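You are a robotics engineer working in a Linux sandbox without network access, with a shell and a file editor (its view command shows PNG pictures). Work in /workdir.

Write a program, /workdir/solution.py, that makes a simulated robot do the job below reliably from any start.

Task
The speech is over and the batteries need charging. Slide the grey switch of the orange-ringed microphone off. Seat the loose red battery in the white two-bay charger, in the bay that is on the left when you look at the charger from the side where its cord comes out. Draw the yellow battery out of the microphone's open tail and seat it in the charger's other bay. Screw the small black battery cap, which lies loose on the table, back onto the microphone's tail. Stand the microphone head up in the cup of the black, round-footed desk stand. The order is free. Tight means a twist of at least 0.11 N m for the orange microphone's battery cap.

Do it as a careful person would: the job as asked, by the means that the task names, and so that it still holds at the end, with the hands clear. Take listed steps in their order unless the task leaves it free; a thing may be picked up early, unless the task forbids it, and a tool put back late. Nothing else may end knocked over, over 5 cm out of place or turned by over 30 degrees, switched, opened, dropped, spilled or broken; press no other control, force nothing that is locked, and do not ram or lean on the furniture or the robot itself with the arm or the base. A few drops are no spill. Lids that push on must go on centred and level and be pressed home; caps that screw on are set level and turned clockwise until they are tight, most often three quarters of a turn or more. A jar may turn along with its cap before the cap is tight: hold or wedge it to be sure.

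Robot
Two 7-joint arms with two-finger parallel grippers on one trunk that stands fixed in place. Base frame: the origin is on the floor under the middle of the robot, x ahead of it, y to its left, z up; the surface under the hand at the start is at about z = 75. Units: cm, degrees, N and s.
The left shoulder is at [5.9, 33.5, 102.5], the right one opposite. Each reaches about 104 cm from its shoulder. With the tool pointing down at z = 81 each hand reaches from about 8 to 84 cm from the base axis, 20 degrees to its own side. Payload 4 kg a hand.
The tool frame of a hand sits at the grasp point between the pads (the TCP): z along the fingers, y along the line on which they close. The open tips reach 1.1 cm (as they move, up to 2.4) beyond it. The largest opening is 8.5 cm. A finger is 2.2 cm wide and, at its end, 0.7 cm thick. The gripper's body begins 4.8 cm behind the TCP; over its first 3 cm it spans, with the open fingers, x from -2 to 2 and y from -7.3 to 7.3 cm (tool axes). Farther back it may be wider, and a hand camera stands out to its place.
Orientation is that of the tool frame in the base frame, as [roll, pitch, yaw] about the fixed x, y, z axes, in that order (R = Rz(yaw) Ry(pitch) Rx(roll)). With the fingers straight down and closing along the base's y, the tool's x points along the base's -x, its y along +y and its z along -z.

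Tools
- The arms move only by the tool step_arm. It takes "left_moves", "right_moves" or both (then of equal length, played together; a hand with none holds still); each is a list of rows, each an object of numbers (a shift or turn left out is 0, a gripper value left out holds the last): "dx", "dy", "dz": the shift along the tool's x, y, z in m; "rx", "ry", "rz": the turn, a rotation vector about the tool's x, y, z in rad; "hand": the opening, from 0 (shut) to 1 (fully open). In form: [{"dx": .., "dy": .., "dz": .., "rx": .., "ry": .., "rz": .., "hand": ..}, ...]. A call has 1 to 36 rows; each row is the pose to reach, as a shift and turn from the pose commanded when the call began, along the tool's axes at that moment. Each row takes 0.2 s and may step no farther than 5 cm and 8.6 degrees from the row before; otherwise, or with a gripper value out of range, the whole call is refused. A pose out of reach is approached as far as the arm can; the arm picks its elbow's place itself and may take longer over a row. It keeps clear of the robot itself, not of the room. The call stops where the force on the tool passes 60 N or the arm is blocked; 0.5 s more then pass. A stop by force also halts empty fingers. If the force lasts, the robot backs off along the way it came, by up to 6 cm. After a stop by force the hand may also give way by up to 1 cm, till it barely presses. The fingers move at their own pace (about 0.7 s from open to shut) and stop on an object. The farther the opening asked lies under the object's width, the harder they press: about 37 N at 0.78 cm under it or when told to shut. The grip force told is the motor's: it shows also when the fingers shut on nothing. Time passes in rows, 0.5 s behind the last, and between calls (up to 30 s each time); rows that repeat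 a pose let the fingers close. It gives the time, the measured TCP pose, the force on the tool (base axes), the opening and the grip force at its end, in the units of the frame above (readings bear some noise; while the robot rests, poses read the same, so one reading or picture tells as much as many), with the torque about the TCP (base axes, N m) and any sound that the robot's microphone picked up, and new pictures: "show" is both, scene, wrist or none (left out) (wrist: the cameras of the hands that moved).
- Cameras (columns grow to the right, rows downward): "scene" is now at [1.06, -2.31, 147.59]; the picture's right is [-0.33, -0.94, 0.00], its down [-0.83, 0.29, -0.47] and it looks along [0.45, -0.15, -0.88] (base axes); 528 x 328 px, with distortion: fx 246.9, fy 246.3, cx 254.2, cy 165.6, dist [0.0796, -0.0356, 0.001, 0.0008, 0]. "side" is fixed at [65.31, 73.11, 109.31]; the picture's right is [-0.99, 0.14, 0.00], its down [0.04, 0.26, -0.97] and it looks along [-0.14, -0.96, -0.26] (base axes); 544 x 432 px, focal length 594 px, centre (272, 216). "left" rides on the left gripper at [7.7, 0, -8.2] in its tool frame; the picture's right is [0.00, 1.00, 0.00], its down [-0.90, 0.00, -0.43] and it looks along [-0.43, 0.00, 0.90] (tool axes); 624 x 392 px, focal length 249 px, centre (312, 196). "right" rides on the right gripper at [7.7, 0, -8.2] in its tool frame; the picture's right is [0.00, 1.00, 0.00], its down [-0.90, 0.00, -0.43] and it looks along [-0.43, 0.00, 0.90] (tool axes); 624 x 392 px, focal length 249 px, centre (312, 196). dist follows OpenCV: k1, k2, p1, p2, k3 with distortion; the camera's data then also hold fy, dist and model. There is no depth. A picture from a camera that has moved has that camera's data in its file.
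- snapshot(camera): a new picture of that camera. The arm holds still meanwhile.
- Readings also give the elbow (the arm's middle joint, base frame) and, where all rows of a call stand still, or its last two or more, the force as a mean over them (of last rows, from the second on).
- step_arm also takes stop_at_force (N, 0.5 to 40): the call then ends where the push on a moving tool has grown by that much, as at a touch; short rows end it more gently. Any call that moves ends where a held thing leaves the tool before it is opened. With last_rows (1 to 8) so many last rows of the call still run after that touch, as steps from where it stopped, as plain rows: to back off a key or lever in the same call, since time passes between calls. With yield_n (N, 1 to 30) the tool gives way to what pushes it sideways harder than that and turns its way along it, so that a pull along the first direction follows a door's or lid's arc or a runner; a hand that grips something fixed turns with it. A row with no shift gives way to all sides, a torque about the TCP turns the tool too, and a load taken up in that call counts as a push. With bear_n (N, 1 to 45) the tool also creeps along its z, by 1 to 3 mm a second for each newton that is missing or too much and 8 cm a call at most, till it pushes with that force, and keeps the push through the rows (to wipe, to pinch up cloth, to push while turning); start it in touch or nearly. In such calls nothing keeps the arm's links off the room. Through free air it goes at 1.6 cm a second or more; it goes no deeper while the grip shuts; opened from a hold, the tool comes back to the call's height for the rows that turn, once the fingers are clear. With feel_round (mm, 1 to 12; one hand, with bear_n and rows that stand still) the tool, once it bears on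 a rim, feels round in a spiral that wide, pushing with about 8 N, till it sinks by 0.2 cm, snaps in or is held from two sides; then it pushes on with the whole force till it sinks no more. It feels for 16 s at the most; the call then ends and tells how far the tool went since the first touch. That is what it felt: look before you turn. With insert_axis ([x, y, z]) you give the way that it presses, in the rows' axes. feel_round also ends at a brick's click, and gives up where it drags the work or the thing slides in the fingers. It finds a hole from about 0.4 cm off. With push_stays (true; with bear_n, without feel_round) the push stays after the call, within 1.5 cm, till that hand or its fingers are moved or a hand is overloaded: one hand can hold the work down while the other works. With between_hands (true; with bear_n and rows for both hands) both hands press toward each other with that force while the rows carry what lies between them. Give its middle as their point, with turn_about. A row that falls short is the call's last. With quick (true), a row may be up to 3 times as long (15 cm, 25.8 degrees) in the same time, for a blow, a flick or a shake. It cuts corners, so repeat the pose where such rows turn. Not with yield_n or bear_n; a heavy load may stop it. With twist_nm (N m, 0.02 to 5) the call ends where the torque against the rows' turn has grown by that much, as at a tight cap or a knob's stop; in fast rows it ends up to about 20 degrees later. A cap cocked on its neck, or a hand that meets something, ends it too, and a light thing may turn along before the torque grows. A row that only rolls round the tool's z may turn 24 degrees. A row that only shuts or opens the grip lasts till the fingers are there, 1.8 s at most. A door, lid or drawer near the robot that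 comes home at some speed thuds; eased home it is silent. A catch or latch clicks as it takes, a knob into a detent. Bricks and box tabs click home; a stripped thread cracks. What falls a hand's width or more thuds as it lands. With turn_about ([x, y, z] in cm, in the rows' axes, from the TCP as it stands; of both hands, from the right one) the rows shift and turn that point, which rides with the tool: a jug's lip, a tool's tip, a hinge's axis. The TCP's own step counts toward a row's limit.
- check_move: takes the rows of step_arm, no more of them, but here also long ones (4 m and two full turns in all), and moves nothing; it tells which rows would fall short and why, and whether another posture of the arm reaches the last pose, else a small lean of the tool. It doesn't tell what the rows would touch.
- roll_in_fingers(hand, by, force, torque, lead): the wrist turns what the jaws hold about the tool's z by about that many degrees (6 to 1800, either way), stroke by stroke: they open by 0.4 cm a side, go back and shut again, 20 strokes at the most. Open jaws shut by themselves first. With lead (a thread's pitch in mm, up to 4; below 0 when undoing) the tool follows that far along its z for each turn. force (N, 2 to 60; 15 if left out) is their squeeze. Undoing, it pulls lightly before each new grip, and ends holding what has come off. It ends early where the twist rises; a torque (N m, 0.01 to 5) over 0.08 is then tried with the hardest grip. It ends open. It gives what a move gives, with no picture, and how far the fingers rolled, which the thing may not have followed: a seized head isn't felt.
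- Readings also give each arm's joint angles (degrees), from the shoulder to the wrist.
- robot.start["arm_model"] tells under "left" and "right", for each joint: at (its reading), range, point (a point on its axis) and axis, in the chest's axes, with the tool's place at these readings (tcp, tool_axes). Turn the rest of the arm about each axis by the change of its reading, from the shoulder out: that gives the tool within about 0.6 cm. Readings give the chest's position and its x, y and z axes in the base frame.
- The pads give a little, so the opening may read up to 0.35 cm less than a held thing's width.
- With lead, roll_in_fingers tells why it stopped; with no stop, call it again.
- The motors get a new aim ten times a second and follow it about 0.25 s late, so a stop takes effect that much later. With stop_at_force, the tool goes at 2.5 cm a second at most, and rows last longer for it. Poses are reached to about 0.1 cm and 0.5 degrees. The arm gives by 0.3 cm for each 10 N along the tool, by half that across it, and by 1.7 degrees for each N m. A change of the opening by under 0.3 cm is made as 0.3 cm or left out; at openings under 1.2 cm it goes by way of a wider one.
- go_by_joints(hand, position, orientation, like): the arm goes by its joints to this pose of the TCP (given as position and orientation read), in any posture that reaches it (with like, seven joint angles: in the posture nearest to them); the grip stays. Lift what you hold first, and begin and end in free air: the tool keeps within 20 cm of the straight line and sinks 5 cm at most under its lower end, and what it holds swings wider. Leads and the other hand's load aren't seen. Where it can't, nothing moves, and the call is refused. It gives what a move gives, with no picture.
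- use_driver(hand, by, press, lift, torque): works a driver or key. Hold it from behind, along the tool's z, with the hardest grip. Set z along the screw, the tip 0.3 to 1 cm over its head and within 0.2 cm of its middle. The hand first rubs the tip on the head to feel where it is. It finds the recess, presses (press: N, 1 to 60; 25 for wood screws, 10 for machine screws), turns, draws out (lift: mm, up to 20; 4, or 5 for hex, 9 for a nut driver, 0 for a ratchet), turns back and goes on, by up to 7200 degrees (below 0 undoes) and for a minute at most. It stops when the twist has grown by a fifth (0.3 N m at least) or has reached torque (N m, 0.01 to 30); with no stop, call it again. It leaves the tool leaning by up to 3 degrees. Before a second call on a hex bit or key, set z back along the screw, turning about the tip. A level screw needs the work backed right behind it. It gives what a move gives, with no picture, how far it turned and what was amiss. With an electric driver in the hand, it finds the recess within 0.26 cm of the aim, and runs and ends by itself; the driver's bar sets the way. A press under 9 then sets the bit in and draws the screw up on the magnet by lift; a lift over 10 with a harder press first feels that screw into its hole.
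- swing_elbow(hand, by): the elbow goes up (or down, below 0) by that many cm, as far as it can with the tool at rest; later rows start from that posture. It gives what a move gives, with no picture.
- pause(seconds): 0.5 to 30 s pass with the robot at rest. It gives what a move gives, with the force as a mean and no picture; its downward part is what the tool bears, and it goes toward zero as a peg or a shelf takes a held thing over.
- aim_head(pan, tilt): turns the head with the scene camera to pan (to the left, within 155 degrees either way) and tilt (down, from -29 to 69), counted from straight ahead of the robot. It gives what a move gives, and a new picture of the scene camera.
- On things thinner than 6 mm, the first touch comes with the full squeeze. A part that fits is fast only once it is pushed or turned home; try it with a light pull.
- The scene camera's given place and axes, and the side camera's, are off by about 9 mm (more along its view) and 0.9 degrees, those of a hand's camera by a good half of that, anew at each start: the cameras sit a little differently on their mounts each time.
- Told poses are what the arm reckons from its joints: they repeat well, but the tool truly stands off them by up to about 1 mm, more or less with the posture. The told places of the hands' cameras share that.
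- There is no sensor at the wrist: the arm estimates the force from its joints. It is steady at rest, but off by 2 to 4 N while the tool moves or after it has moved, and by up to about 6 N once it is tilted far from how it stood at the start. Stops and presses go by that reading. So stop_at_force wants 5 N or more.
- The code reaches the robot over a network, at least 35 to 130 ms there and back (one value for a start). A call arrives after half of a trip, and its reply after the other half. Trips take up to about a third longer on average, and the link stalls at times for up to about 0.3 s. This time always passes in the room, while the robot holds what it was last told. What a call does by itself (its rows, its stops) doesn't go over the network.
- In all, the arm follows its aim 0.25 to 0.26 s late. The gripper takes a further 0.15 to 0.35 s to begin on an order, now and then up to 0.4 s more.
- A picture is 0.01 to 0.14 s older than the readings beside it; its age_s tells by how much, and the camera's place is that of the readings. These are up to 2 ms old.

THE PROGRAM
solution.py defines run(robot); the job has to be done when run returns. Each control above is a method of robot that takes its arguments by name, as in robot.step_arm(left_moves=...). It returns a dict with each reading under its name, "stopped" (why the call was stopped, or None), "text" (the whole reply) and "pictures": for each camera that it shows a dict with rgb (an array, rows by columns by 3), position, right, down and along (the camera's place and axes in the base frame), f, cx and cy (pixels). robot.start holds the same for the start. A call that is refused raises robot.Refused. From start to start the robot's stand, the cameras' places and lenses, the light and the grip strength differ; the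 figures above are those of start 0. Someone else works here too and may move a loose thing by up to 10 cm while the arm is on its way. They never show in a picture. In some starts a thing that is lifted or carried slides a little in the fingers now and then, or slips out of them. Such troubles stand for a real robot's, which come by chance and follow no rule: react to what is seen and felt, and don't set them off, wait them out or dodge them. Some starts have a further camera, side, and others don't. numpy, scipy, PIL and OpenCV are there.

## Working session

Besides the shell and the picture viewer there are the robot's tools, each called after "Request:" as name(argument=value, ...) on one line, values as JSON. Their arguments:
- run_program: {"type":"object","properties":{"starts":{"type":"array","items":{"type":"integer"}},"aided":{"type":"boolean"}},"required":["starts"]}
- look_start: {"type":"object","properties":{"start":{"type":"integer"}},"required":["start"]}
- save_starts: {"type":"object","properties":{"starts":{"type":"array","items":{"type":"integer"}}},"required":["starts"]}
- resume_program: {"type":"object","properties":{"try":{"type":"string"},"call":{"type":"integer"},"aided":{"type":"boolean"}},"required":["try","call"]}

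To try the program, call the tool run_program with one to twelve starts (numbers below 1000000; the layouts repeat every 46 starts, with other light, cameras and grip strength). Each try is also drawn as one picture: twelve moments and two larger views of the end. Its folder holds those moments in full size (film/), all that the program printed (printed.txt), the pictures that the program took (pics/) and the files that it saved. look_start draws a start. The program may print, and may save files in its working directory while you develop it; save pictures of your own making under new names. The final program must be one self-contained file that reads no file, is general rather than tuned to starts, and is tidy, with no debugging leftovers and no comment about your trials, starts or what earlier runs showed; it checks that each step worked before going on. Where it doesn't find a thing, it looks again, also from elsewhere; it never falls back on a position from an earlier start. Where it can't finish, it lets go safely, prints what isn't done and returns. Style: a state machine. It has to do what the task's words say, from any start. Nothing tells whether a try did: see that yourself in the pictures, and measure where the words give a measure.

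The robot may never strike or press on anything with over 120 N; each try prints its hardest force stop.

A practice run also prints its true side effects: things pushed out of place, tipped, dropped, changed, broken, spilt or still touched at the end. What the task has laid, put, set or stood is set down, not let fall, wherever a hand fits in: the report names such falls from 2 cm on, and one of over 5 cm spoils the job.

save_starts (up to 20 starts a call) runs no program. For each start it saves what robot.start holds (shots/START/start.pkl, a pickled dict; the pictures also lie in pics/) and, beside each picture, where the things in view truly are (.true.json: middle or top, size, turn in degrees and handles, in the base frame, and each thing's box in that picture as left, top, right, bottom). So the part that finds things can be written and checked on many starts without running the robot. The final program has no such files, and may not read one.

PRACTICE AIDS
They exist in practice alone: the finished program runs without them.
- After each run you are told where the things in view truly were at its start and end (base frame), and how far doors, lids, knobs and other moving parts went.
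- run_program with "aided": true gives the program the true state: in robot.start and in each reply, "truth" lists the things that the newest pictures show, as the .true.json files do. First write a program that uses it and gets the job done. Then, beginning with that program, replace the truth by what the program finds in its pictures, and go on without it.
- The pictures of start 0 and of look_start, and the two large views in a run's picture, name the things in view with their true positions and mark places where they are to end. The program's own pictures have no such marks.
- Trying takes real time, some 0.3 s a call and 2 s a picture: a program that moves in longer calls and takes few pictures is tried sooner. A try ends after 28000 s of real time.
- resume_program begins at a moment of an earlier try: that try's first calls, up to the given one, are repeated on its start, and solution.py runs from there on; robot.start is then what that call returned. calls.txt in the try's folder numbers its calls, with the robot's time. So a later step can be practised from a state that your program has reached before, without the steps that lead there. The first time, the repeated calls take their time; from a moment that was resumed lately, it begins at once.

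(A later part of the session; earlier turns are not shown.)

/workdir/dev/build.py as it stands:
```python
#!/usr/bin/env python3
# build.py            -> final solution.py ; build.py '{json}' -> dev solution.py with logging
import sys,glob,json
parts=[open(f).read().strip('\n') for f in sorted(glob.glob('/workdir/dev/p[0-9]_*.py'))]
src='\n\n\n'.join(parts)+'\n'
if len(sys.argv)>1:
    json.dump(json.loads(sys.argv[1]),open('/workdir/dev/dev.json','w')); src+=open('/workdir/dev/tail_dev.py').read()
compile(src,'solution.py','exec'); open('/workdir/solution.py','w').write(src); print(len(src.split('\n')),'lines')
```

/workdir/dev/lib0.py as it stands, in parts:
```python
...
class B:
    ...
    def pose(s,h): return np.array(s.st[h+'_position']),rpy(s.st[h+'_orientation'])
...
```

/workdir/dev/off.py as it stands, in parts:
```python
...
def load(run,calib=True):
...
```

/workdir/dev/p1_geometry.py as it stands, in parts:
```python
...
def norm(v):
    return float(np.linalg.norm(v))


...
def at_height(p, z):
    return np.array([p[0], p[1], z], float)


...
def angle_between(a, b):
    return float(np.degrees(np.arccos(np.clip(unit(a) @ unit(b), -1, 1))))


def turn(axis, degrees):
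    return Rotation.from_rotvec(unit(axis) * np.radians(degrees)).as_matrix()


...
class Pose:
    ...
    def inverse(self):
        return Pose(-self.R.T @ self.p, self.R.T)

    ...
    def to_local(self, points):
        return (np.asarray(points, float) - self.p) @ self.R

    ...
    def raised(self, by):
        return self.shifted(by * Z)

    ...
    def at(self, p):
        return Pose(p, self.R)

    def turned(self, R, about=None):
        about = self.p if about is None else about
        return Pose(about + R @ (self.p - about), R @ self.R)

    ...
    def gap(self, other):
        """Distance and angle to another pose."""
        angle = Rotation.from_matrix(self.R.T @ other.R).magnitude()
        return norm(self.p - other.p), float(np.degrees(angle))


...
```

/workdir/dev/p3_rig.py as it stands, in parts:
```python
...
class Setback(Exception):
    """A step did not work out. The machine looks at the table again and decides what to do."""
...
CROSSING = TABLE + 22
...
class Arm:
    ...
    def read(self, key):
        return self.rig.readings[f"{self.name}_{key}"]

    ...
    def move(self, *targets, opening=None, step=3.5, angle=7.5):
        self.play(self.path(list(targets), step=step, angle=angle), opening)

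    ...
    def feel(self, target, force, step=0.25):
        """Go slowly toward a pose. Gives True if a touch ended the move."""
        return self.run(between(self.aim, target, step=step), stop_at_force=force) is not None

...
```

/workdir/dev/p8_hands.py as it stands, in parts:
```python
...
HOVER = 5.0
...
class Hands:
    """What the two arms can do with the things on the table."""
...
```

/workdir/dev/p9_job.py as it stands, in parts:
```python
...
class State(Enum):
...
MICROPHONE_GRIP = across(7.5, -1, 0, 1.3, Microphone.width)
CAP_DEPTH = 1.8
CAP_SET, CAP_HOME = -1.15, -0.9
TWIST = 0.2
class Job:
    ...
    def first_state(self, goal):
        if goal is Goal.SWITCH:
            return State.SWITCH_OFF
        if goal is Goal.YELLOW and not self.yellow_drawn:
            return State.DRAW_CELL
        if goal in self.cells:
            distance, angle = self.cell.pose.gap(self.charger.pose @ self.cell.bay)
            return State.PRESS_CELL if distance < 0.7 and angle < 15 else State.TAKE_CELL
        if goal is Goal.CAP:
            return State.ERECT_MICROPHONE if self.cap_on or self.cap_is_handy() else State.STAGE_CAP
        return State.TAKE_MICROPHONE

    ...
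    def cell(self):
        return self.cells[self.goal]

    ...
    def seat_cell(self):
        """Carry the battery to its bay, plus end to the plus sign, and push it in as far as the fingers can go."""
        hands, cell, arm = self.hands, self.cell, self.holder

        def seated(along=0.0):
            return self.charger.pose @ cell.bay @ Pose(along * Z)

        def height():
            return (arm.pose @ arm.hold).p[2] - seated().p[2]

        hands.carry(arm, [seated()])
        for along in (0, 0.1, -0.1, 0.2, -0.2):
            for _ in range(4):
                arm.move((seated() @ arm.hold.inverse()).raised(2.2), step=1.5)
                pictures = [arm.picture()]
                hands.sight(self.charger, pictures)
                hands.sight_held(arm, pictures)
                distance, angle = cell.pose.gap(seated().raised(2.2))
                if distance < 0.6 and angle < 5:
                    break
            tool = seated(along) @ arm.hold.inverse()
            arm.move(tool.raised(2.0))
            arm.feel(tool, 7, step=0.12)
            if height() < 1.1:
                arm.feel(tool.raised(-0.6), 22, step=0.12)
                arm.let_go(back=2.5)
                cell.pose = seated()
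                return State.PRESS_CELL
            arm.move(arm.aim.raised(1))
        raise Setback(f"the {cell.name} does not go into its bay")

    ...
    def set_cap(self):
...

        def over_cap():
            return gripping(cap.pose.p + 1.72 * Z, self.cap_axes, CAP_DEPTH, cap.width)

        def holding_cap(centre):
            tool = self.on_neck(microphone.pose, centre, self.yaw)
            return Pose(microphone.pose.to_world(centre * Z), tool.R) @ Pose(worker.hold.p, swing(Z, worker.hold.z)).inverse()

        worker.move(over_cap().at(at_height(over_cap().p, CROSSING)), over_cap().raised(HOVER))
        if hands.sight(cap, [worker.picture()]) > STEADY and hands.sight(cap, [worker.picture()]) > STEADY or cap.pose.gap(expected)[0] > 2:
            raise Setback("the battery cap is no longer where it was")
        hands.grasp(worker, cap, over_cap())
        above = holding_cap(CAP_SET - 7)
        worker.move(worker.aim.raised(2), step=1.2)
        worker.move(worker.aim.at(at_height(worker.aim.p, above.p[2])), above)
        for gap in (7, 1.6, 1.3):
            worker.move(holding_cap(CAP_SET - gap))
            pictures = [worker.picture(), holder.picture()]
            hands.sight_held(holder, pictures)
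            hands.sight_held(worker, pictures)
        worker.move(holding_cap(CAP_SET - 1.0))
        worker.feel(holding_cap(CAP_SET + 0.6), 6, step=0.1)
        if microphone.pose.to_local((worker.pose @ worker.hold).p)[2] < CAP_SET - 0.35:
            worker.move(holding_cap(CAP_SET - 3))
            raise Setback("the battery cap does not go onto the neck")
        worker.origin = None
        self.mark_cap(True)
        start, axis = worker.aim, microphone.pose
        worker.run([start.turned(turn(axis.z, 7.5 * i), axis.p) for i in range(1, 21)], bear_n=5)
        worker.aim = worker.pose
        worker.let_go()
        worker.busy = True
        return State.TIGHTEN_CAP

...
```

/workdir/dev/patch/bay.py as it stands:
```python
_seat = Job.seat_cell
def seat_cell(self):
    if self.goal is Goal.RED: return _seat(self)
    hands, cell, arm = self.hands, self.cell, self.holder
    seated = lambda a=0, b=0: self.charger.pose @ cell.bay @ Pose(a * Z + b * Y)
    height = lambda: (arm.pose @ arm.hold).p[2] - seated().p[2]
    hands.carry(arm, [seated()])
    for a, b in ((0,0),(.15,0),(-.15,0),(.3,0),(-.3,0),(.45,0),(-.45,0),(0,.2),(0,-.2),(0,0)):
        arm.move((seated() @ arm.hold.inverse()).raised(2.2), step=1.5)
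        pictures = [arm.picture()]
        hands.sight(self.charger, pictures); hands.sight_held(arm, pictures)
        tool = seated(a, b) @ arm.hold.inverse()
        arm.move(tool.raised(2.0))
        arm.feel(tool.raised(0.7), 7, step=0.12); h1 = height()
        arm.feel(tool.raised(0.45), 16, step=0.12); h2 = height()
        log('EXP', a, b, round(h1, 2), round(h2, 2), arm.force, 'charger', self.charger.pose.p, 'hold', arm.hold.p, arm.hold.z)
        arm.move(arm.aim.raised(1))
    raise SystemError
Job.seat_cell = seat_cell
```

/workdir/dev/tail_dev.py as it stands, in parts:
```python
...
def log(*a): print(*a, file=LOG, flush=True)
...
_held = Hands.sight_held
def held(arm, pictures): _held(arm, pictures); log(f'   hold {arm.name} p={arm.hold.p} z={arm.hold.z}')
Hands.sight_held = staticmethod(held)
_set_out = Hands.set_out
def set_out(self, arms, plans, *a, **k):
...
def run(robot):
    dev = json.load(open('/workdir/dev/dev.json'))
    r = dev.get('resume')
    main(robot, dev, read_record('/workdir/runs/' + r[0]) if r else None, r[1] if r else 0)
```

Request:
resume_program(try="023_start4", call=120, aided=true)

```text
start 4: the program ran to its end; ended at 275 s after 19 calls; force stops 0; side effects: cell is still touched; charger is still touched; picture: runs/024_start4/film.png
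truly, at the start (base frame, cm): orange microphone switch middle [65.0, -16.9, 79.3], slid to 1.0 (shut 0.0, open 1.0); rechargeable cell middle [60.4, 7.5, 75.7], turned -170.0 degrees; right charger bay top [48.0, 11.7, 76.8], turned 90.0 degrees; rechargeable cell middle [65.0, -7.0, 76.6], turned -90.0 degrees; left charger bay top [48.0, 6.3, 76.8], turned 90.0 degrees; orange-ringed microphone middle [65.0, -16.3, 77.1], turned -90.0 degrees; cup of the desk stand top [82.0, 15.0, 77.0], turned 180.0 degrees; timer plug middle [30.0, -15.0, 79.2], turned 180.0 degrees; reset key middle [46.0, -36.2, 80.8], slid to -0.0 (shut 0.0, open 0.2); timer cord middle [34.0, -24.9, 76.5]; charger plug middle [30.0, -5.0, 79.2], turned 180.0 degrees; start and stop key middle [46.0, -40.8, 80.8], slid to -0.0 (shut 0.0, open 0.2); cell charger middle [48.0, 9.0, 76.5], turned 90.0 degrees; timer power switch middle [50.9, -36.6, 77.5], slid to 0.0 (shut 0.0, open 1.2); charger cord middle [33.2, 11.3, 76.5]; pen pot middle [32.0, 32.0, 79.9], turned 180.0 degrees
truly, at the end (base frame, cm): orange microphone switch middle [63.4, -15.9, 79.0], slid to -0.0 (shut 0.0, open 1.0); rechargeable cell middle [48.5, 11.1, 78.0], turned 90.0 degrees; right charger bay top [48.4, 11.2, 77.3], turned 90.0 degrees; rechargeable cell middle [48.4, 6.0, 79.7], turned -89.0 degrees; left charger bay top [48.4, 5.8, 78.2], turned 90.0 degrees; orange-ringed microphone middle [64.2, -16.3, 77.1], turned -9.0 degrees; cup of the desk stand top [82.0, 15.0, 77.0], turned 180.0 degrees; cell charger middle [48.4, 8.5, 77.5], turned 90.0 degrees; charger cord middle [33.4, 11.0, 76.6]; applause cassette middle [53.2, 26.0, 75.6], turned -90.0 degrees; charger plug middle [30.0, -5.0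, 79.2], turned 180.0 degrees; rubber stamp middle [66.0, 20.0, 78.8], turned -90.0 degrees; timer plug middle [30.0, -15.0, 79.2], turned 180.0 degrees; orange microphone's battery cap middle [75.0, -2.0, 76.8], turned 180.0 degrees; reset key middle [46.0, -36.2, 80.8], slid to -0.0 (shut 0.0, open 0.2); start and stop key middle [46.0, -40.8, 80.8], slid to -0.0 (shut 0.0, open 0.2)
truly, parts that move: orange microphone switch slides from 0 (shut) to 10 (open) mm: 10 at the start, -0 to 10 on the way, -0 at the end; reset key slides from 0 (shut) to 2 (open) mm: -0 at the start, -0 to -0 on the way, -0 at the end; start and stop key slides from 0 (shut) to 2 (open) mm: -0 at the start, -0 to -0 on the way, -0 at the end; timer power switch slides from 0 (shut) to 12 (open) mm: 0 at the start, 0 to 0 on the way, 0 at the end; speech length dial turns from 0 (shut) to 180 (open) degrees: 0 at the start, 0 to 0 on the way, 0 at the end; ink pad lid turns from 0 (shut) to 175 (open) degrees: 175 at the start, 175 to 175 on the way, 175 at the end; ballot box lid turns from 0 (shut) to 105 (open) degrees: -0 at the start, -0 to -0 on the way, -0 at the end
STOPPED at setback
```

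```bash
cd /workdir/dev; ls ../runs | tail -2; grep -h 'EXP\|Error\|!!!' ../runs/024*/log.txt
```

```text
023_start4
024_start4
EXP 0 0 1.05 0.95 [-2.3  3.4  9.8] charger [48.02  8.92 74.94] hold [-0.05 -0.    1.9 ] [ 1.   -0.    0.06]
EXP 0.15 0 0.94 0.77 [-1.1  0.1  6.1] charger [48.02  8.94 74.96] hold [ 0.11 -0.06  1.64] [ 1.    0.   -0.02]
EXP -0.15 0 0.8 0.71 [0.6 1.1 4. ] charger [48.16  8.55 75.21] hold [ 0.23 -0.03  1.52] [ 1.    0.   -0.03]
!!! SETBACK the yellow battery does not sit in the fingers as it should
```

```bash
cd /workdir/dev; sed -i 's/for a, b in (.*):$/for a, b in ((.3,0),(-.3,0),(.5,0),(-.5,0),(.8,0),(-.8,0),(.2,0),(-.2,0),(0,.45),(0,-.45),(0,.25),(0,-.25)):/; s/arm.feel(tool.raised(0.45), 16, step=0.12); h2 = height()/h2 = 0/; s/arm.feel(tool.raised(0.7), 7, step=0.12)/arm.feel(tool.raised(0.6), 6, step=0.12)/' patch/bay.py; grep -n "for a, b" patch/bay.py
```

```text
8:    for a, b in ((.3,0),(-.3,0),(.5,0),(-.5,0),(.8,0),(-.8,0),(.2,0),(-.2,0),(0,.45),(0,-.45),(0,.25),(0,-.25)):
```

Request:
resume_program(try="023_start4", call=120)

```text
start 4: the program ran to its end; ended at 321 s after 59 calls; force stops 0; side effects: cell is still touched; picture: runs/025_start4/film.png
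truly, at the start (base frame, cm): orange microphone switch middle [65.0, -16.9, 79.3], slid to 1.0 (shut 0.0, open 1.0); rechargeable cell middle [60.4, 7.5, 75.7], turned -170.0 degrees; right charger bay top [48.0, 11.7, 76.8], turned 90.0 degrees; rechargeable cell middle [65.0, -7.0, 76.6], turned -90.0 degrees; left charger bay top [48.0, 6.3, 76.8], turned 90.0 degrees; orange-ringed microphone middle [65.0, -16.3, 77.1], turned -90.0 degrees; cup of the desk stand top [82.0, 15.0, 77.0], turned 180.0 degrees; timer plug middle [30.0, -15.0, 79.2], turned 180.0 degrees; reset key middle [46.0, -36.2, 80.8], slid to -0.0 (shut 0.0, open 0.2); timer cord middle [34.0, -24.9, 76.5]; charger plug middle [30.0, -5.0, 79.2], turned 180.0 degrees; start and stop key middle [46.0, -40.8, 80.8], slid to -0.0 (shut 0.0, open 0.2); cell charger middle [48.0, 9.0, 76.5], turned 90.0 degrees; timer power switch middle [50.9, -36.6, 77.5], slid to 0.0 (shut 0.0, open 1.2); charger cord middle [33.2, 11.3, 76.5]; pen pot middle [32.0, 32.0, 79.9], turned 180.0 degrees
truly, at the end (base frame, cm): rechargeable cell middle [48.1, 9.4, 77.5], turned 91.0 degrees; right charger bay top [48.0, 9.5, 76.8], turned 90.0 degrees; rechargeable cell middle [48.3, 5.8, 79.6], turned -93.0 degrees; left charger bay top [48.0, 4.1, 76.8], turned 90.0 degrees; orange-ringed microphone middle [64.2, -16.3, 77.1], turned -9.0 degrees; cup of the desk stand top [82.0, 15.0, 77.0], turned 180.0 degrees; cell charger middle [48.0, 6.8, 76.5], turned 90.0 degrees; charger cord middle [33.4, 10.5, 76.4]; charger plug middle [30.0, -5.0, 79.2], turned 180.0 degrees; applause cassette middle [53.2, 26.0, 75.6], turned -90.0 degrees; rubber stamp middle [66.0, 20.0, 78.8], turned -90.0 degrees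; timer plug middle [30.0, -15.0, 79.2], turned 180.0 degrees; orange microphone's battery cap middle [75.0, -2.0, 76.8], turned 180.0 degrees; reset key middle [46.0, -36.2, 80.8], slid to -0.0 (shut 0.0, open 0.2); start and stop key middle [46.0, -40.8, 80.8], slid to -0.0 (shut 0.0, open 0.2); pen pot middle [32.0, 32.0, 79.9], turned 180.0 degrees
truly, parts that move: orange microphone switch slides from 0 (shut) to 10 (open) mm: 10 at the start, -0 to 10 on the way, -0 at the end; reset key slides from 0 (shut) to 2 (open) mm: -0 at the start, -0 to -0 on the way, -0 at the end; start and stop key slides from 0 (shut) to 2 (open) mm: -0 at the start, -0 to -0 on the way, -0 at the end; timer power switch slides from 0 (shut) to 12 (open) mm: 0 at the start, 0 to 0 on the way, 0 at the end
STOPPED at setback
```

```bash
cd /workdir/dev; grep -h 'EXP\|Error\|!!!' ../runs/025*/log.txt
```

```text
EXP 0.3 0 1.16 0 [-0.7  0.5  0.7] charger [48.02  8.92 74.95] hold [-0.03 -0.    1.89] [1.   0.   0.05]
EXP -0.3 0 1.44 0 [-1.   1.7  0.2] charger [48.02  8.94 74.95] hold [-0.01 -0.04  1.85] [1.   0.   0.03]
EXP 0.5 0 1.32 0 [-1.2  1.1  0.2] charger [48.05  8.94 74.94] hold [ 0.03 -0.03  1.79] [1.   0.   0.03]
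EXP -0.5 0 1.46 0 [-0.6  1.3 -0.1] charger [48.06  8.92 74.94] hold [ 0.05 -0.05  1.77] [1.   0.   0.02]
EXP 0.8 0 1.42 0 [0.6 0.5 1.8] charger [48.05  8.93 74.93] hold [ 0.07 -0.05  1.74] [1.   0.   0.02]
EXP -0.8 0 1.55 0 [-0.4  0.6  0.3] charger [48.05  8.95 74.91] hold [ 0.07 -0.06  1.72] [1.   0.   0.01]
EXP 0.2 0 1.23 0 [-1.3  1.7  0.5] charger [48.07  8.92 74.95] hold [ 0.04 -0.05  1.78] [1.   0.   0.02]
EXP -0.2 0 1.32 0 [ 0.6  2.3 -0.5] charger [48.05  8.94 74.94] hold [-0.05 -0.01  1.91] [1.   0.   0.05]
EXP 0 0.45 0.99 0 [-0.5  0.8 -0.4] charger [48.03  8.93 74.95] hold [ 0.08 -0.08  1.72] [1.   0.   0.01]
EXP 0 -0.45 0.86 0 [ 0.6  0.2 -0.3] charger [48.08  7.84 75.37] hold [ 0.03 -0.04  1.79] [1.   0.   0.02]
EXP 0 0.25 0.59 0 [-2.3 -0.1 -0.6] charger [47.72  8.56 75.2 ] hold [ 0.06 -0.01  1.76] [1.   0.   0.03]
EXP 0 -0.25 0.57 0 [ 0.6  0.9 -0.1] charger [48.23  8.61 75.52] hold [ 0.04 -0.03  1.78] [1.   0.   0.03]
```

```bash
cd /workdir/dev; python3 - <<'E'
p='p9_job.py'; s=open(p).read()
s=s.replace('''        """Carry the battery to its bay, plus end to the plus sign, and push it in as far as the fingers can go."""''','''        """Carry the battery to its bay, plus end to the plus sign, and push it in as far as the fingers can go.
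        It is lifted again only from the tops of the end posts; from lower down it would take the charger along."""''')
s=s.replace("for along in (0, 0.1, -0.1, 0.2, -0.2):","for along in (0.1, 0.3, -0.1, 0.5, -0.3):")
s=s.replace('''            if height() < 1.1:
                arm.feel(tool.raised(-0.6), 22, step=0.12)''','''            if height() < LEAD_IN:
                arm.feel(tool.raised(-0.6), 22, step=0.12)''')
s=s.replace("CAP_DEPTH = 1.8\n","LEAD_IN = 1.35\nCAP_DEPTH = 1.8\n")
s=s.replace('''            distance, angle = self.cell.pose.gap(self.charger.pose @ self.cell.bay)
            return State.PRESS_CELL if distance < 0.7 and angle < 15 else State.TAKE_CELL''','''            sits = (self.charger.pose @ self.cell.bay).inverse() @ self.cell.pose
            return State.PRESS_CELL if norm(sits.p[1:]) < 0.6 and angle_between(sits.z, Z) < 20 else State.TAKE_CELL''')
s=s.replace('''        worker.feel(holding_cap(CAP_SET + 0.6), 6, step=0.1)
        if microphone.pose.to_local((worker.pose @ worker.hold).p)[2] < CAP_SET - 0.35:
            worker.move(holding_cap(CAP_SET - 3))
            raise Setback("the battery cap does not go onto the neck")
''','''        worker.feel(holding_cap(CAP_SET + 0.6), 6, step=0.1)
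        if on_rim():
            worker.run([worker.aim] * 2, bear_n=6, feel_round=4)
            worker.aim = worker.pose
        if on_rim():
            worker.move(holding_cap(CAP_SET - 3))
            raise Setback("the battery cap does not go onto the neck")
''')
s=s.replace('''        worker.move(over_cap().at(at_height(over_cap().p, CROSSING)), over_cap().raised(HOVER))
''','''        def on_rim():
            return microphone.pose.to_local((worker.pose @ worker.hold).p)[2] < CAP_SET - 0.35

        worker.move(over_cap().at(at_height(over_cap().p, CROSSING)), over_cap().raised(HOVER))
''')
s=s.replace('''        start, axis = worker.aim, microphone.pose
        worker.run([start.turned(turn(axis.z, 7.5 * i), axis.p) for i in range(1, 21)], bear_n=5)''','''        start, centre = worker.aim, (worker.aim @ worker.hold).p
        worker.run([start.turned(turn(microphone.pose.z, 7.5 * i), centre) for i in range(1, 21)], bear_n=5)''')
open(p,'w').write(s)
s=open('tail_dev.py').read()
s=s.replace("def held(arm, pictures): _held(arm, pictures); log(f'   hold {arm.name} p={arm.hold.p} z={arm.hold.z}')","""def held(arm, pictures):
    before = arm.hold; _held(arm, pictures); d = arm.hold.gap(before)
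    log(f'   hold {arm.name} p={arm.hold.p} z={arm.hold.z}', f'SLID {arm.load.name} {np.round(d, 2)}' if d[0] > 0.35 or d[1] > 3.5 else '')""")
s=s.replace("_set_out = Hands.set_out","""_sight = Hands.sight
def sight(thing, pictures):
    d = _sight(thing, pictures)
    if d > 1.2: log(f'   MOVED {thing.name} {d:.1f}')
    return d
Hands.sight = staticmethod(sight)
_set_out = Hands.set_out""")
open('tail_dev.py','w').write(s)
s=open('st').read()
s=s.replace("REFUSED\\|heard'","REFUSED\\|heard\\|SLID\\|MOVED\\|feel=' ").replace("| cut -c1-170","| sed 's/.*SLID/SLID/; s/ step .*feel=.*q=[^]]*]/ feel/' | cut -c1-170")
open('st','w').write(s)
E
cat st; ./build.py '{"setbacks":3,"truth":["cell","battery cap","orange-ringed","desk stand"]}'; ./lg 023_start1 "=== take_mic" 200 40 | tail -22
```

```text
#!/bin/bash
# st RUN... : one-screen status of dev runs
for r in "$@"; do for d in /workdir/runs/$r*; do
echo "## $(basename $d): $(grep -c '^#' $d/log.txt) lines; $(grep '^===' $d/log.txt | awk '{print $2}' | grep -v choose | sed 's/_microphone//; s/_cell//' | tr '\n' ' ')"
grep -h '!!!\|Traceback\|Error\|REFUSED\|heard\|SLID\|MOVED\|feel='  $d/log.txt | sed 's/ step .*heard/ heard/' | sed 's/.*SLID/SLID/; s/ step .*feel=.*q=[^]]*]/ feel/' | cut -c1-170 | grep -v 'heard: click'
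grep -h 'roll by' $d/log.txt | sed 's/.*q=\[[^]]*\]//; s/stopped:.*//; s/the twist at the wrist rose to the torque asked for/ROSE/' | tr '\n' ';'; echo
done; done
1929 lines
   TRUTH d microphone [82.1, 9.7, 99.2] 72.0 175
   TRUTH  battery cap [81.4, 9.1, 88.2] -37.0 175
   confirm(True,[0.04 0.  ]) desk stand pics [278] score 0.46 p=[81.98  9.76 74.84] z=[0. 0. 1.] x=[1. 0. 0.]
   confirm(True,[0.83 4.85]) microphone pics [278, 279] score 0.23 p=[81.31  9.14 89.08] z=[0.06 0.06 1.  ] x=[-0.71 -0.7   0.09]
   hold right p=[7.38 0.02 0.14] z=[-1.    0.    0.09]
#280 t=544 step R [81.47, 9.02, 96.46] [0, 85, 45] F=[2.4, -1.2, -5.2] w=3.52 
   TRUTH d microphone [82.2, 9.7, 99.2] 72.0 180
   TRUTH  battery cap [82.1, 9.7, 88.1] -37.0 180
   confirm(True,[0.06 0.  ]) desk stand pics [281] score 0.48 p=[81.93  9.75 74.88] z=[0. 0. 1.] x=[1. 0. 0.]
   confirm(True,[0.1  0.38]) microphone pics [281, 282] score 0.21 p=[81.93  9.58 88.98] z=[0.01 0.   1.  ] x=[-0.71 -0.7   0.01]
   hold right p=[ 7.4  -0.    0.04] z=[-1.    0.    0.09]
#283 t=546 step R [81.37, 9.18, 95.77] [3, 85, 47] F=[3.4, -0.7, -3.7] w=3.52 
#284 t=551 step stop=6 R [81.42, 9.2, 90.38] [2, 85, 47] F=[2.2, -0.4, -3.2] w=3.52 
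#285 t=555 step stop=6 R [81.48, 9.22, 87.12] [2, 84, 46] F=[1.7, 0.2, -1.7] w=3.52 TOUCH
#286 t=557 step R [81.43, 9.17, 87.12] [2, 84, 46] F=[1.5, 0.1, -2.3] w=6.02 
#287 t=558 step R [81.44, 9.14, 87.11] [2, 84, 46] F=[1.6, 0.0, -2.1] w=7.2 
#288 t=559 step R [77.14, 4.9, 86.52] [2, 85, 46] F=[2.0, 0.6, -2.8] w=7.2 
#289 t=561 step R [72.9, 0.76, 94.01] [1, 85, 46] F=[2.4, 0.0, -2.3] w=7.2 
   TRUTH d microphone [82.0, 9.8, 89.8] 72.0 180
   TRUTH  battery cap [82.0, 9.8, 78.8] -37.0 180
   TRUTH e desk stand [82.0, 10.0, 79.8] 180.0 0
   confirm(True,[0.15 0.29]) microphone pics [290, 291] score 0.33 p=[81.8   9.77 79.58] z=[0.01 0.   1.  ] x=[-0.71 -0.7   0.  ]
```

Request:
run_program(starts=[5,6,7,8,9,10], aided=true)

```text
start 5: the program ran to its end; ended at 776 s after 412 calls; force stops 0; side effects: none; picture: runs/026_start5/film.png
truly, at the start (base frame, cm): orange microphone switch middle [60.0, -16.9, 79.3], slid to 1.0 (shut 0.0, open 1.0); rechargeable cell middle [55.4, 7.5, 75.7], turned -170.0 degrees; right charger bay top [43.0, 11.7, 76.8], turned 90.0 degrees; rechargeable cell middle [60.0, -7.0, 76.6], turned -90.0 degrees; left charger bay top [43.0, 6.3, 76.8], turned 90.0 degrees; orange-ringed microphone middle [60.0, -16.2, 77.1], turned -90.0 degrees; cup of the desk stand top [77.0, 15.0, 77.0], turned 180.0 degrees; rubber stamp middle [61.0, 20.0, 78.8], turned -90.0 degrees; applause cassette middle [48.2, 26.0, 75.6], turned -90.0 degrees; cell charger middle [43.0, 9.0, 76.5], turned 90.0 degrees; ink pad lid middle [52.4, 37.0, 75.5], turned to 175.0 degrees (shut 0.0, open 175.0); reset key middle [41.0, -36.2, 80.8], slid to -0.0 (shut 0.0, open 0.2); ink pad middle [59.6, 37.0, 75.7], turned -180.0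 degrees; voting card middle [44.0, 40.0, 75.2], its own corners [[47.0, 36.0, 75.0], [46.4, 44.4, 75.0], [41.0, 44.0, 75.0], [41.6, 35.6, 75.0]], 100% lying open; timer plug middle [25.0, -15.0, 79.2], turned 180.0 degrees; start and stop key middle [41.0, -40.8, 80.8], slid to -0.0 (shut 0.0, open 0.2)
truly, at the end (base frame, cm): orange microphone switch middle [77.1, 12.8, 89.6], slid to -0.0 (shut 0.0, open 1.0); rechargeable cell middle [43.1, 11.7, 77.5], turned -90.0 degrees; right charger bay top [43.0, 11.7, 76.8], turned 89.0 degrees; rechargeable cell middle [43.0, 6.1, 77.5], turned -91.0 degrees; left charger bay top [42.9, 6.3, 76.8], turned 89.0 degrees; orange-ringed microphone middle [77.1, 15.0, 89.9], turned 89.0 degrees; cup of the desk stand top [77.0, 15.0, 77.0], turned -180.0 degrees; orange microphone's battery cap middle [77.1, 15.0, 78.8], turned -19.0 degrees; microphone desk stand middle [77.0, 15.0, 79.8], turned -180.0 degrees; rubber stamp middle [61.0, 20.0, 78.8], turned -90.0 degrees; ink pad middle [59.6, 37.0, 75.7], turned -180.0 degrees; ink pad lid middle [52.4, 37.0, 75.5], turned to 175.0 degrees (shut 0.0, open 175.0); applause cassette middle [48.2, 26.0, 75.6], turned -90.0 degrees; cell charger middle [43.0, 9.0, 76.5], turned 89.0 degrees; voting card middle [44.0, 40.0, 75.2], its own corners [[47.0, 36.0, 75.0], [46.4, 44.4, 75.0], [41.0, 44.0, 75.0], [41.6, 35.6, 75.0]], 100% lying open; attendance card middle [61.0, 53.0, 75.0], turned 90.0 degrees
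truly, parts that move: orange microphone switch slides from 0 (shut) to 10 (open) mm: 10 at the start, -0 to 10 on the way, -0 at the end; ink pad lid turns from 0 (shut) to 175 (open) degrees: 175 at the start, 175 to 175 on the way, 175 at the end; reset key slides from 0 (shut) to 2 (open) mm: -0 at the start, -0 to -0 on the way, -0 at the end; start and stop key slides from 0 (shut) to 2 (open) mm: -0 at the start, -0 to -0 on the way, -0 at the end; speech length dial turns from 0 (shut) to 180 (open) degrees: 0 at the start, 0 to 0 on the way, 0 at the end; ballot box lid turns from 0 (shut) to 105 (open) degrees: -0 at the start, -0 to -0 on the way, -0 at the end; timer power switch slides from 0 (shut) to 12 (open) mm: 0 at the start, 0 to 0 on the way, 0 at the end
Setback in PRESS_CELL: the yellow battery does not go home in its bay.
Setback in PRESS_CELL: the yellow battery does not go home in its bay.
Setback in PRESS_CELL: the yellow battery does not go home in its bay.

start 6: the program ran to its end; ended at 745 s after 403 calls; force stops 0; side effects: none; picture: runs/026_start6/film.png
truly, at the start (base frame, cm): orange microphone switch middle [65.0, -21.9, 79.3], slid to 1.0 (shut 0.0, open 1.0); rechargeable cell middle [60.4, 2.5, 75.7], turned -170.0 degrees; right charger bay top [48.0, 6.7, 76.8], turned 90.0 degrees; rechargeable cell middle [65.0, -12.0, 76.6], turned -90.0 degrees; left charger bay top [48.0, 1.3, 76.8], turned 90.0 degrees; orange-ringed microphone middle [65.0, -21.3, 77.1], turned -90.0 degrees; cup of the desk stand top [82.0, 10.0, 77.0], turned 180.0 degrees; timer plug middle [30.0, -20.0, 79.2], turned 180.0 degrees; reset key middle [46.0, -41.2, 80.8], slid to -0.0 (shut 0.0, open 0.2); timer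 cord middle [34.0, -29.9, 76.5]; charger plug middle [30.0, -10.0, 79.2], turned 180.0 degrees; charger cord middle [33.2, 6.3, 76.5]; start and stop key middle [46.0, -45.8, 80.8], slid to -0.0 (shut 0.0, open 0.2); pen pot middle [32.0, 27.0, 79.9], turned 180.0 degrees; cell charger middle [48.0, 4.0, 76.5], turned 90.0 degrees; timer power switch middle [50.9, -41.6, 77.5], slid to 0.0 (shut 0.0, open 1.2)
truly, at the end (base frame, cm): orange microphone switch middle [79.9, 9.8, 89.6], slid to -0.0 (shut 0.0, open 1.0); rechargeable cell middle [48.2, 6.4, 77.5], turned 90.0 degrees; right charger bay top [48.1, 6.6, 76.8], turned 90.0 degrees; rechargeable cell middle [48.2, 1.4, 77.5], turned 90.0 degrees; left charger bay top [48.1, 1.2, 76.8], turned 90.0 degrees; orange-ringed microphone middle [82.1, 9.9, 89.9], turned 2.0 degrees; cup of the desk stand top [82.0, 10.0, 77.0], turned 180.0 degrees; orange microphone's battery cap middle [82.1, 9.9, 78.8], turned -58.0 degrees; rubber stamp middle [66.0, 15.0, 78.8], turned -90.0 degrees; microphone desk stand middle [82.0, 10.0, 79.8], turned 180.0 degrees; ink pad middle [64.6, 32.0, 75.7], turned 180.0 degrees; cell charger middle [48.1, 3.9, 76.5], turned 90.0 degrees; applause cassette middle [53.2, 21.0, 75.6], turned -90.0 degrees; ink pad lid middle [57.4, 32.0, 75.5], turned to 175.0 degrees (shut 0.0, open 175.0); attendance card middle [66.0, 48.0, 75.0], turned 90.0 degrees; voting card middle [49.0, 35.0, 75.2], its own corners [[52.0, 30.9, 75.0], [51.5, 39.4, 75.0], [46.0, 39.0, 75.0], [46.6, 30.6, 75.0]], 100% lying open
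truly, parts that move: orange microphone switch slides from 0 (shut) to 10 (open) mm: 10 at the start, -0 to 10 on the way, -0 at the end; reset key slides from 0 (shut) to 2 (open) mm: -0 at the start, -0 to -0 on the way, -0 at the end; start and stop key slides from 0 (shut) to 2 (open) mm: -0 at the start, -0 to -0 on the way, -0 at the end; timer power switch slides from 0 (shut) to 12 (open) mm: 0 at the start, 0 to 0 on the way, 0 at the end; speech length dial turns from 0 (shut) to 180 (open) degrees: 0 at the start, 0 to 0 on the way, 0 at the end; ink pad lid turns from 0 (shut) to 175 (open) degrees: 175 at the start, 175 to 175 on the way, 175 at the end; ballot box lid turns from 0 (shut) to 105 (open) degrees: -0 at the start, -0 to -0 on the way, -0 at the end
Setback in SEAT_CELL: the yellow battery does not go into its bay.
Setback in STAND_MICROPHONE: the microphone does not go into the stand's cup.

start 7: the program ran to its end; ended at 653 s after 344 calls; force stops 0; side effects: none; picture: runs/026_start7/film.png
truly, at the start (base frame, cm): orange microphone switch middle [70.0, -16.9, 79.3], slid to 1.0 (shut 0.0, open 1.0); rechargeable cell middle [65.4, 7.5, 75.7], turned -170.0 degrees; right charger bay top [53.0, 11.7, 76.8], turned 90.0 degrees; rechargeable cell middle [70.0, -7.0, 76.6], turned -90.0 degrees; left charger bay top [53.0, 6.3, 76.8], turned 90.0 degrees; orange-ringed microphone middle [70.0, -16.2, 77.1], turned -90.0 degrees; cup of the desk stand top [87.0, 15.0, 77.0], turned 180.0 degrees; reset key middle [51.0, -36.2, 80.8], slid to -0.0 (shut 0.0, open 0.2); timer plug middle [35.0, -15.0, 79.2], turned 180.0 degrees; charger cord middle [38.2, 11.4, 76.5]; cell charger middle [53.0, 9.0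, 76.5], turned 90.0 degrees; timer cord middle [39.0, -24.9, 76.5]; charger plug middle [35.0, -5.0, 79.2], turned -180.0 degrees; start and stop key middle [51.0, -40.8, 80.8], slid to -0.0 (shut 0.0, open 0.2); timer power switch middle [55.9, -36.6, 77.5], slid to 0.0 (shut 0.0, open 1.2); pen pot middle [37.0, 32.0, 79.9], turned 180.0 degrees
truly, at the end (base frame, cm): orange microphone switch middle [87.0, 12.6, 89.6], slid to -0.0 (shut 0.0, open 1.0); rechargeable cell middle [54.1, 11.2, 77.5], turned 90.0 degrees; right charger bay top [54.0, 11.4, 76.8], turned 90.0 degrees; rechargeable cell middle [54.0, 5.9, 77.5], turned -89.0 degrees; left charger bay top [54.0, 6.0, 76.8], turned 90.0 degrees; orange-ringed microphone middle [87.0, 14.8, 89.9], turned 90.0 degrees; cup of the desk stand top [87.0, 15.0, 77.0], turned -180.0 degrees; orange microphone's battery cap middle [87.0, 14.8, 78.8], turned -25.0 degrees; microphone desk stand middle [87.0, 15.0, 79.8], turned -180.0 degrees; rubber stamp middle [71.0, 20.0, 78.8], turned -90.0 degrees; ink pad middle [69.6, 37.0, 75.7], turned -180.0 degrees; ink pad lid middle [62.4, 37.0, 75.5], turned to 175.0 degrees (shut 0.0, open 175.0); cell charger middle [54.0, 8.7, 76.5], turned 90.0 degrees; applause cassette middle [58.2, 26.0, 75.6], turned -90.0 degrees; attendance card middle [71.0, 53.0, 75.0], turned 90.0 degrees; voting card middle [54.0, 40.0, 75.2], its own corners [[57.0, 36.0, 75.0], [56.4, 44.4, 75.0], [51.0, 44.0, 75.0], [51.6, 35.6, 75.0]], 100% lying open
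truly, parts that move: orange microphone switch slides from 0 (shut) to 10 (open) mm: 10 at the start, -0 to 10 on the way, -0 at the end; reset key slides from 0 (shut) to 2 (open) mm: -0 at the start, -0 to -0 on the way, -0 at the end; start and stop key slides from 0 (shut) to 2 (open) mm: -0 at the start, -0 to -0 on the way, -0 at the end; timer power switch slides from 0 (shut) to 12 (open) mm: 0 at the start, 0 to 0 on the way, 0 at the end; speech length dial turns from 0 (shut) to 180 (open) degrees: 0 at the start, 0 to 0 on the way, 0 at the end; ink pad lid turns from 0 (shut) to 175 (open) degrees: 175 at the start, 175 to 175 on the way, 175 at the end; ballot box lid turns from 0 (shut) to 105 (open) degrees: -0 at the start, -0 to -0 on the way, -0 at the end
Setback in PRESS_CELL: the yellow battery does not go home in its bay.
Setback in PRESS_CELL: the yellow battery does not go home in its bay.

start 8: the program ran to its end; ended at 467 s after 246 calls; force stops 0; side effects: none; picture: runs/026_start8/film.png
truly, at the start (base frame, cm): orange microphone switch middle [65.0, -11.9, 79.3], slid to 1.0 (shut 0.0, open 1.0); rechargeable cell middle [60.4, 12.5, 75.7], turned -170.0 degrees; right charger bay top [48.0, 16.7, 76.8], turned 90.0 degrees; rechargeable cell middle [65.0, -2.0, 76.6], turned -90.0 degrees; left charger bay top [48.0, 11.3, 76.8], turned 90.0 degrees; orange-ringed microphone middle [65.0, -11.2, 77.1], turned -90.0 degrees; cup of the desk stand top [82.0, 20.0, 77.0], turned 180.0 degrees; reset key middle [46.0, -31.2, 80.8], slid to -0.0 (shut 0.0, open 0.2); start and stop key middle [46.0, -35.8, 80.8], slid to -0.0 (shut 0.0, open 0.2); timer power switch middle [50.9, -31.6, 77.5], slid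 to 0.0 (shut 0.0, open 1.2); timer cord middle [34.0, -19.9, 76.5]; timer plug middle [30.0, -10.0, 79.2], turned 180.0 degrees; speech timer middle [43.0, -41.0, 79.3], turned 90.0 degrees; charger cord middle [33.2, 16.4, 76.5]; pen pot middle [32.0, 37.0, 79.9], turned 180.0 degrees; cell charger middle [48.0, 14.0, 76.5], turned 90.0 degrees
truly, at the end (base frame, cm): orange microphone switch middle [80.5, 18.4, 89.6], slid to -0.0 (shut 0.0, open 1.0); rechargeable cell middle [48.0, 16.8, 77.5], turned 90.0 degrees; right charger bay top [47.9, 16.8, 76.8], turned 90.0 degrees; rechargeable cell middle [48.0, 11.3, 77.5], turned 90.0 degrees; left charger bay top [47.9, 11.4, 76.8], turned 90.0 degrees; orange-ringed microphone middle [82.1, 19.8, 89.8], turned 42.0 degrees; cup of the desk stand top [82.0, 20.0, 77.0], turned -180.0 degrees; orange microphone's battery cap middle [82.1, 19.8, 78.8], turned -20.0 degrees; microphone desk stand middle [82.0, 20.0, 79.7], turned -180.0 degrees; rubber stamp middle [66.0, 25.0, 78.8], turned -90.0 degrees; ink pad middle [64.6, 42.0, 75.7], turned -180.0 degrees; ink pad lid middle [57.4, 42.0, 75.5], turned to 175.0 degrees (shut 0.0, open 175.0); applause cassette middle [53.2, 31.0, 75.6], turned -90.0 degrees; cell charger middle [47.9, 14.1, 76.5], turned 90.0 degrees; voting card middle [49.0, 45.0, 75.2], its own corners [[52.0, 41.0, 75.0], [51.4, 49.4, 75.0], [46.0, 49.0, 75.0], [46.6, 40.6, 75.0]], 100% lying open; attendance card middle [66.0, 58.0, 75.0], turned 90.0 degrees
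truly, parts that move: orange microphone switch slides from 0 (shut) to 10 (open) mm: 10 at the start, -0 to 10 on the way, -0 at the end; reset key slides from 0 (shut) to 2 (open) mm: -0 at the start, -0 to -0 on the way, -0 at the end; start and stop key slides from 0 (shut) to 2 (open) mm: -0 at the start, -0 to -0 on the way, -0 at the end; timer power switch slides from 0 (shut) to 12 (open) mm: 0 at the start, 0 to 0 on the way, 0 at the end; speech length dial turns from 0 (shut) to 180 (open) degrees: 0 at the start, 0 to 0 on the way, 0 at the end; ballot box lid turns from 0 (shut) to 105 (open) degrees: -0 at the start, -0 to -0 on the way, -0 at the end; ink pad lid turns from 0 (shut) to 175 (open) degrees: 175 at the start, 175 to 175 on the way, 175 at the end

start 9: the program ran to its end; ended at 486 s after 242 calls; force stops 0; side effects: none; picture: runs/026_start9/film.png
truly, at the start (base frame, cm): orange microphone switch middle [65.0, -16.9, 79.3], slid to 1.0 (shut 0.0, open 1.0); rechargeable cell middle [60.4, 7.5, 75.7], turned -170.0 degrees; right charger bay top [48.0, 11.7, 76.8], turned 90.0 degrees; rechargeable cell middle [65.0, -7.0, 76.6], turned -90.0 degrees; left charger bay top [48.0, 6.3, 76.8], turned 90.0 degrees; orange-ringed microphone middle [65.0, -16.3, 77.1], turned -90.0 degrees; cup of the desk stand top [82.0, 15.0, 77.0], turned 180.0 degrees; reset key middle [46.0, -36.2, 80.8], slid to -0.0 (shut 0.0, open 0.2); start and stop key middle [46.0, -40.8, 80.8], slid to -0.0 (shut 0.0, open 0.2); timer power switch middle [50.9, -36.6, 77.5], slid to 0.0 (shut 0.0, open 1.2); timer cord middle [34.0, -24.9, 76.5]; timer plug middle [30.0, -15.0, 79.2], turned 180.0 degrees; speech timer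 middle [43.0, -46.0, 79.3], turned 90.0 degrees; charger plug middle [30.0, -5.0, 79.2], turned 180.0 degrees; speech length dial middle [46.0, -54.8, 81.4], turned to 0.0 degrees (shut 0.0, open 180.0); charger cord middle [33.2, 11.3, 76.5]
truly, at the end (base frame, cm): orange microphone switch middle [80.3, 13.4, 89.6], slid to -0.0 (shut 0.0, open 1.0); rechargeable cell middle [48.1, 11.6, 77.5], turned 90.0 degrees; right charger bay top [48.0, 11.7, 76.8], turned 90.0 degrees; rechargeable cell middle [48.0, 6.2, 77.5], turned 89.0 degrees; left charger bay top [48.0, 6.3, 76.8], turned 90.0 degrees; orange-ringed microphone middle [82.0, 14.8, 89.8], turned 40.0 degrees; cup of the desk stand top [82.0, 15.0, 77.0], turned 180.0 degrees; orange microphone's battery cap middle [82.0, 14.8, 78.8], turned -23.0 degrees; microphone desk stand middle [82.0, 15.0, 79.8], turned 180.0 degrees; rubber stamp middle [66.0, 20.0, 78.8], turned -90.0 degrees; ink pad middle [64.6, 37.0, 75.7], turned 180.0 degrees; ink pad lid middle [57.4, 37.0, 75.5], turned to 175.0 degrees (shut 0.0, open 175.0); applause cassette middle [53.2, 26.0, 75.6], turned -90.0 degrees; cell charger middle [48.0, 9.0, 76.5], turned 90.0 degrees; attendance card middle [66.0, 53.0, 75.0], turned 90.0 degrees; voting card middle [49.0, 40.0, 75.2], its own corners [[52.1, 35.9, 75.0], [51.5, 44.4, 75.0], [46.0, 44.0, 75.0], [46.6, 35.6, 75.0]], 100% lying open
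truly, parts that move: orange microphone switch slides from 0 (shut) to 10 (open) mm: 10 at the start, -0 to 10 on the way, -0 at the end; reset key slides from 0 (shut) to 2 (open) mm: -0 at the start, -0 to -0 on the way, -0 at the end; start and stop key slides from 0 (shut) to 2 (open) mm: -0 at the start, -0 to -0 on the way, -0 at the end; timer power switch slides from 0 (shut) to 12 (open) mm: 0 at the start, 0 to 0 on the way, 0 at the end; speech length dial turns from 0 (shut) to 180 (open) degrees: 0 at the start, 0 to 0 on the way, 0 at the end; ink pad lid turns from 0 (shut) to 175 (open) degrees: 175 at the start, 175 to 175 on the way, 175 at the end; ballot box lid turns from 0 (shut) to 105 (open) degrees: -0 at the start, -0 to -0 on the way, -0 at the end

start 10: the program ran to its end; ended at 450 s after 226 calls; force stops 0; side effects: none; picture: runs/026_start10/film.png
truly, at the start (base frame, cm): orange microphone switch middle [60.0, -16.9, 79.3], slid to 1.0 (shut 0.0, open 1.0); rechargeable cell middle [55.4, 7.5, 75.7], turned -170.0 degrees; right charger bay top [43.0, 11.7, 76.8], turned 90.0 degrees; rechargeable cell middle [60.0, -7.0, 76.6], turned -90.0 degrees; left charger bay top [43.0, 6.3, 76.8], turned 90.0 degrees; orange-ringed microphone middle [60.0, -16.3, 77.1], turned -90.0 degrees; cup of the desk stand top [77.0, 15.0, 77.0], turned 180.0 degrees; reset key middle [41.0, -36.2, 80.8], slid to -0.0 (shut 0.0, open 0.2); timer plug middle [25.0, -15.0, 79.2], turned 180.0 degrees; timer cord middle [29.0, -24.9, 76.5]; start and stop key middle [41.0, -40.8, 80.8], slid to -0.0 (shut 0.0, open 0.2); cell charger middle [43.0, 9.0, 76.5], turned 90.0 degrees; applause cassette middle [48.2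, 26.0, 75.6], turned -90.0 degrees; charger plug middle [25.0, -5.0, 79.2], turned 180.0 degrees; charger cord middle [28.2, 11.3, 76.5]; rubber stamp middle [61.0, 20.0, 78.8], turned -90.0 degrees
truly, at the end (base frame, cm): orange microphone switch middle [77.1, 12.8, 89.6], slid to -0.0 (shut 0.0, open 1.0); rechargeable cell middle [43.1, 11.6, 77.5], turned 90.0 degrees; right charger bay top [43.0, 11.7, 76.8], turned 90.0 degrees; rechargeable cell middle [43.1, 6.2, 77.5], turned -89.0 degrees; left charger bay top [43.0, 6.3, 76.8], turned 90.0 degrees; orange-ringed microphone middle [77.0, 15.0, 89.8], turned 91.0 degrees; cup of the desk stand top [77.0, 15.0, 77.0], turned 180.0 degrees; orange microphone's battery cap middle [77.0, 15.0, 78.8], turned -22.0 degrees; microphone desk stand middle [77.0, 15.0, 79.8], turned 180.0 degrees; rubber stamp middle [61.0, 20.0, 78.8], turned -90.0 degrees; ink pad middle [59.6, 37.0, 75.7], turned 180.0 degrees; ink pad lid middle [52.4, 37.0, 75.5], turned to 175.0 degrees (shut 0.0, open 175.0); applause cassette middle [48.2, 26.0, 75.6], turned -90.0 degrees; cell charger middle [43.0, 9.0, 76.5], turned 90.0 degrees; voting card middle [44.0, 40.0, 75.2], its own corners [[47.1, 35.9, 75.0], [46.5, 44.4, 75.0], [41.0, 44.0, 75.0], [41.6, 35.6, 75.0]], 100% lying open; attendance card middle [61.0, 53.0, 75.0], turned 90.0 degrees
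truly, parts that move: orange microphone switch slides from 0 (shut) to 10 (open) mm: 10 at the start, -0 to 10 on the way, -0 at the end; reset key slides from 0 (shut) to 2 (open) mm: -0 at the start, -0 to -0 on the way, -0 at the end; start and stop key slides from 0 (shut) to 2 (open) mm: -0 at the start, -0 to -0 on the way, -0 at the end; speech length dial turns from 0 (shut) to 180 (open) degrees: 0 at the start, 0 to 0 on the way, 0 at the end; ink pad lid turns from 0 (shut) to 175 (open) degrees: 175 at the start, 175 to 175 on the way, 175 at the end; ballot box lid turns from 0 (shut) to 105 (open) degrees: -0 at the start, -0 to -0 on the way, -0 at the end; timer power switch slides from 0 (shut) to 12 (open) mm: 0 at the start, 0 to 0 on the way, 0 at the end
```

```bash
cd /workdir/dev; ./st 026
```

```text
## 026_start10: 157 lines; look switch_off take seat press draw take seat press stage_cap erect set_cap tighten_cap stand 
SLID microphone [0.59 4.24]
SLID battery cap [0.4  0.27]
 ROSE fingers rolled: 202.0 strokes: 3 ; ROSE fingers rolled: 2.0 strokes: 2 ;
## 026_start5: 290 lines; look switch_off take seat press draw take seat press recover look press recover look press recover look press stage_cap erect set_cap tighten_cap stand 
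   MOVED red battery 7.3
   MOVED red battery 7.0
!!! SETBACK the yellow battery does not go home in its bay
!!! SETBACK the yellow battery does not go home in its bay
!!! SETBACK the yellow battery does not go home in its bay
 ROSE fingers rolled: 202.0 strokes: 3 ; ROSE fingers rolled: 2.0 strokes: 2 ;
## 026_start6: 276 lines; look switch_off take seat press draw take seat recover look take seat press stage_cap erect set_cap tighten_cap stand recover look take stand 
!!! SETBACK the yellow battery does not go into its bay
#258 t=457 feel stopped in row 2 (left hand): it sank and bears again, or is held from two sides; the commanded pose the left tool went since the first touch: [-0.12, -0.
SLID microphone [0.55 1.97]
!!! SETBACK the microphone does not go into the stand's cup
 ROSE fingers rolled: 190.0 strokes: 3 ; ROSE fingers rolled: 2.0 strokes: 2 ;
## 026_start7: 244 lines; look switch_off take seat press draw take seat press recover look press recover look press stage_cap erect set_cap tighten_cap stand 
!!! SETBACK the yellow battery does not go home in its bay
!!! SETBACK the yellow battery does not go home in its bay
SLID microphone [0.45 2.02]
 ROSE fingers rolled: 202.0 strokes: 3 ; ROSE fingers rolled: 2.0 strokes: 2 ;
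## 026_start8: 169 lines; look switch_off take seat press draw take seat press stage_cap erect set_cap tighten_cap stand 
   MOVED red battery 2.1
   MOVED red battery 7.3
 ROSE fingers rolled: 202.0 strokes: 3 ; ROSE fingers rolled: 1.0 strokes: 2 ;
## 026_start9: 171 lines; look switch_off take seat press draw take seat press stage_cap erect set_cap tighten_cap stand 
   MOVED red battery 13.0
 ROSE fingers rolled: 202.0 strokes: 3 ; ROSE fingers rolled: 2.0 strokes: 2 ;
```

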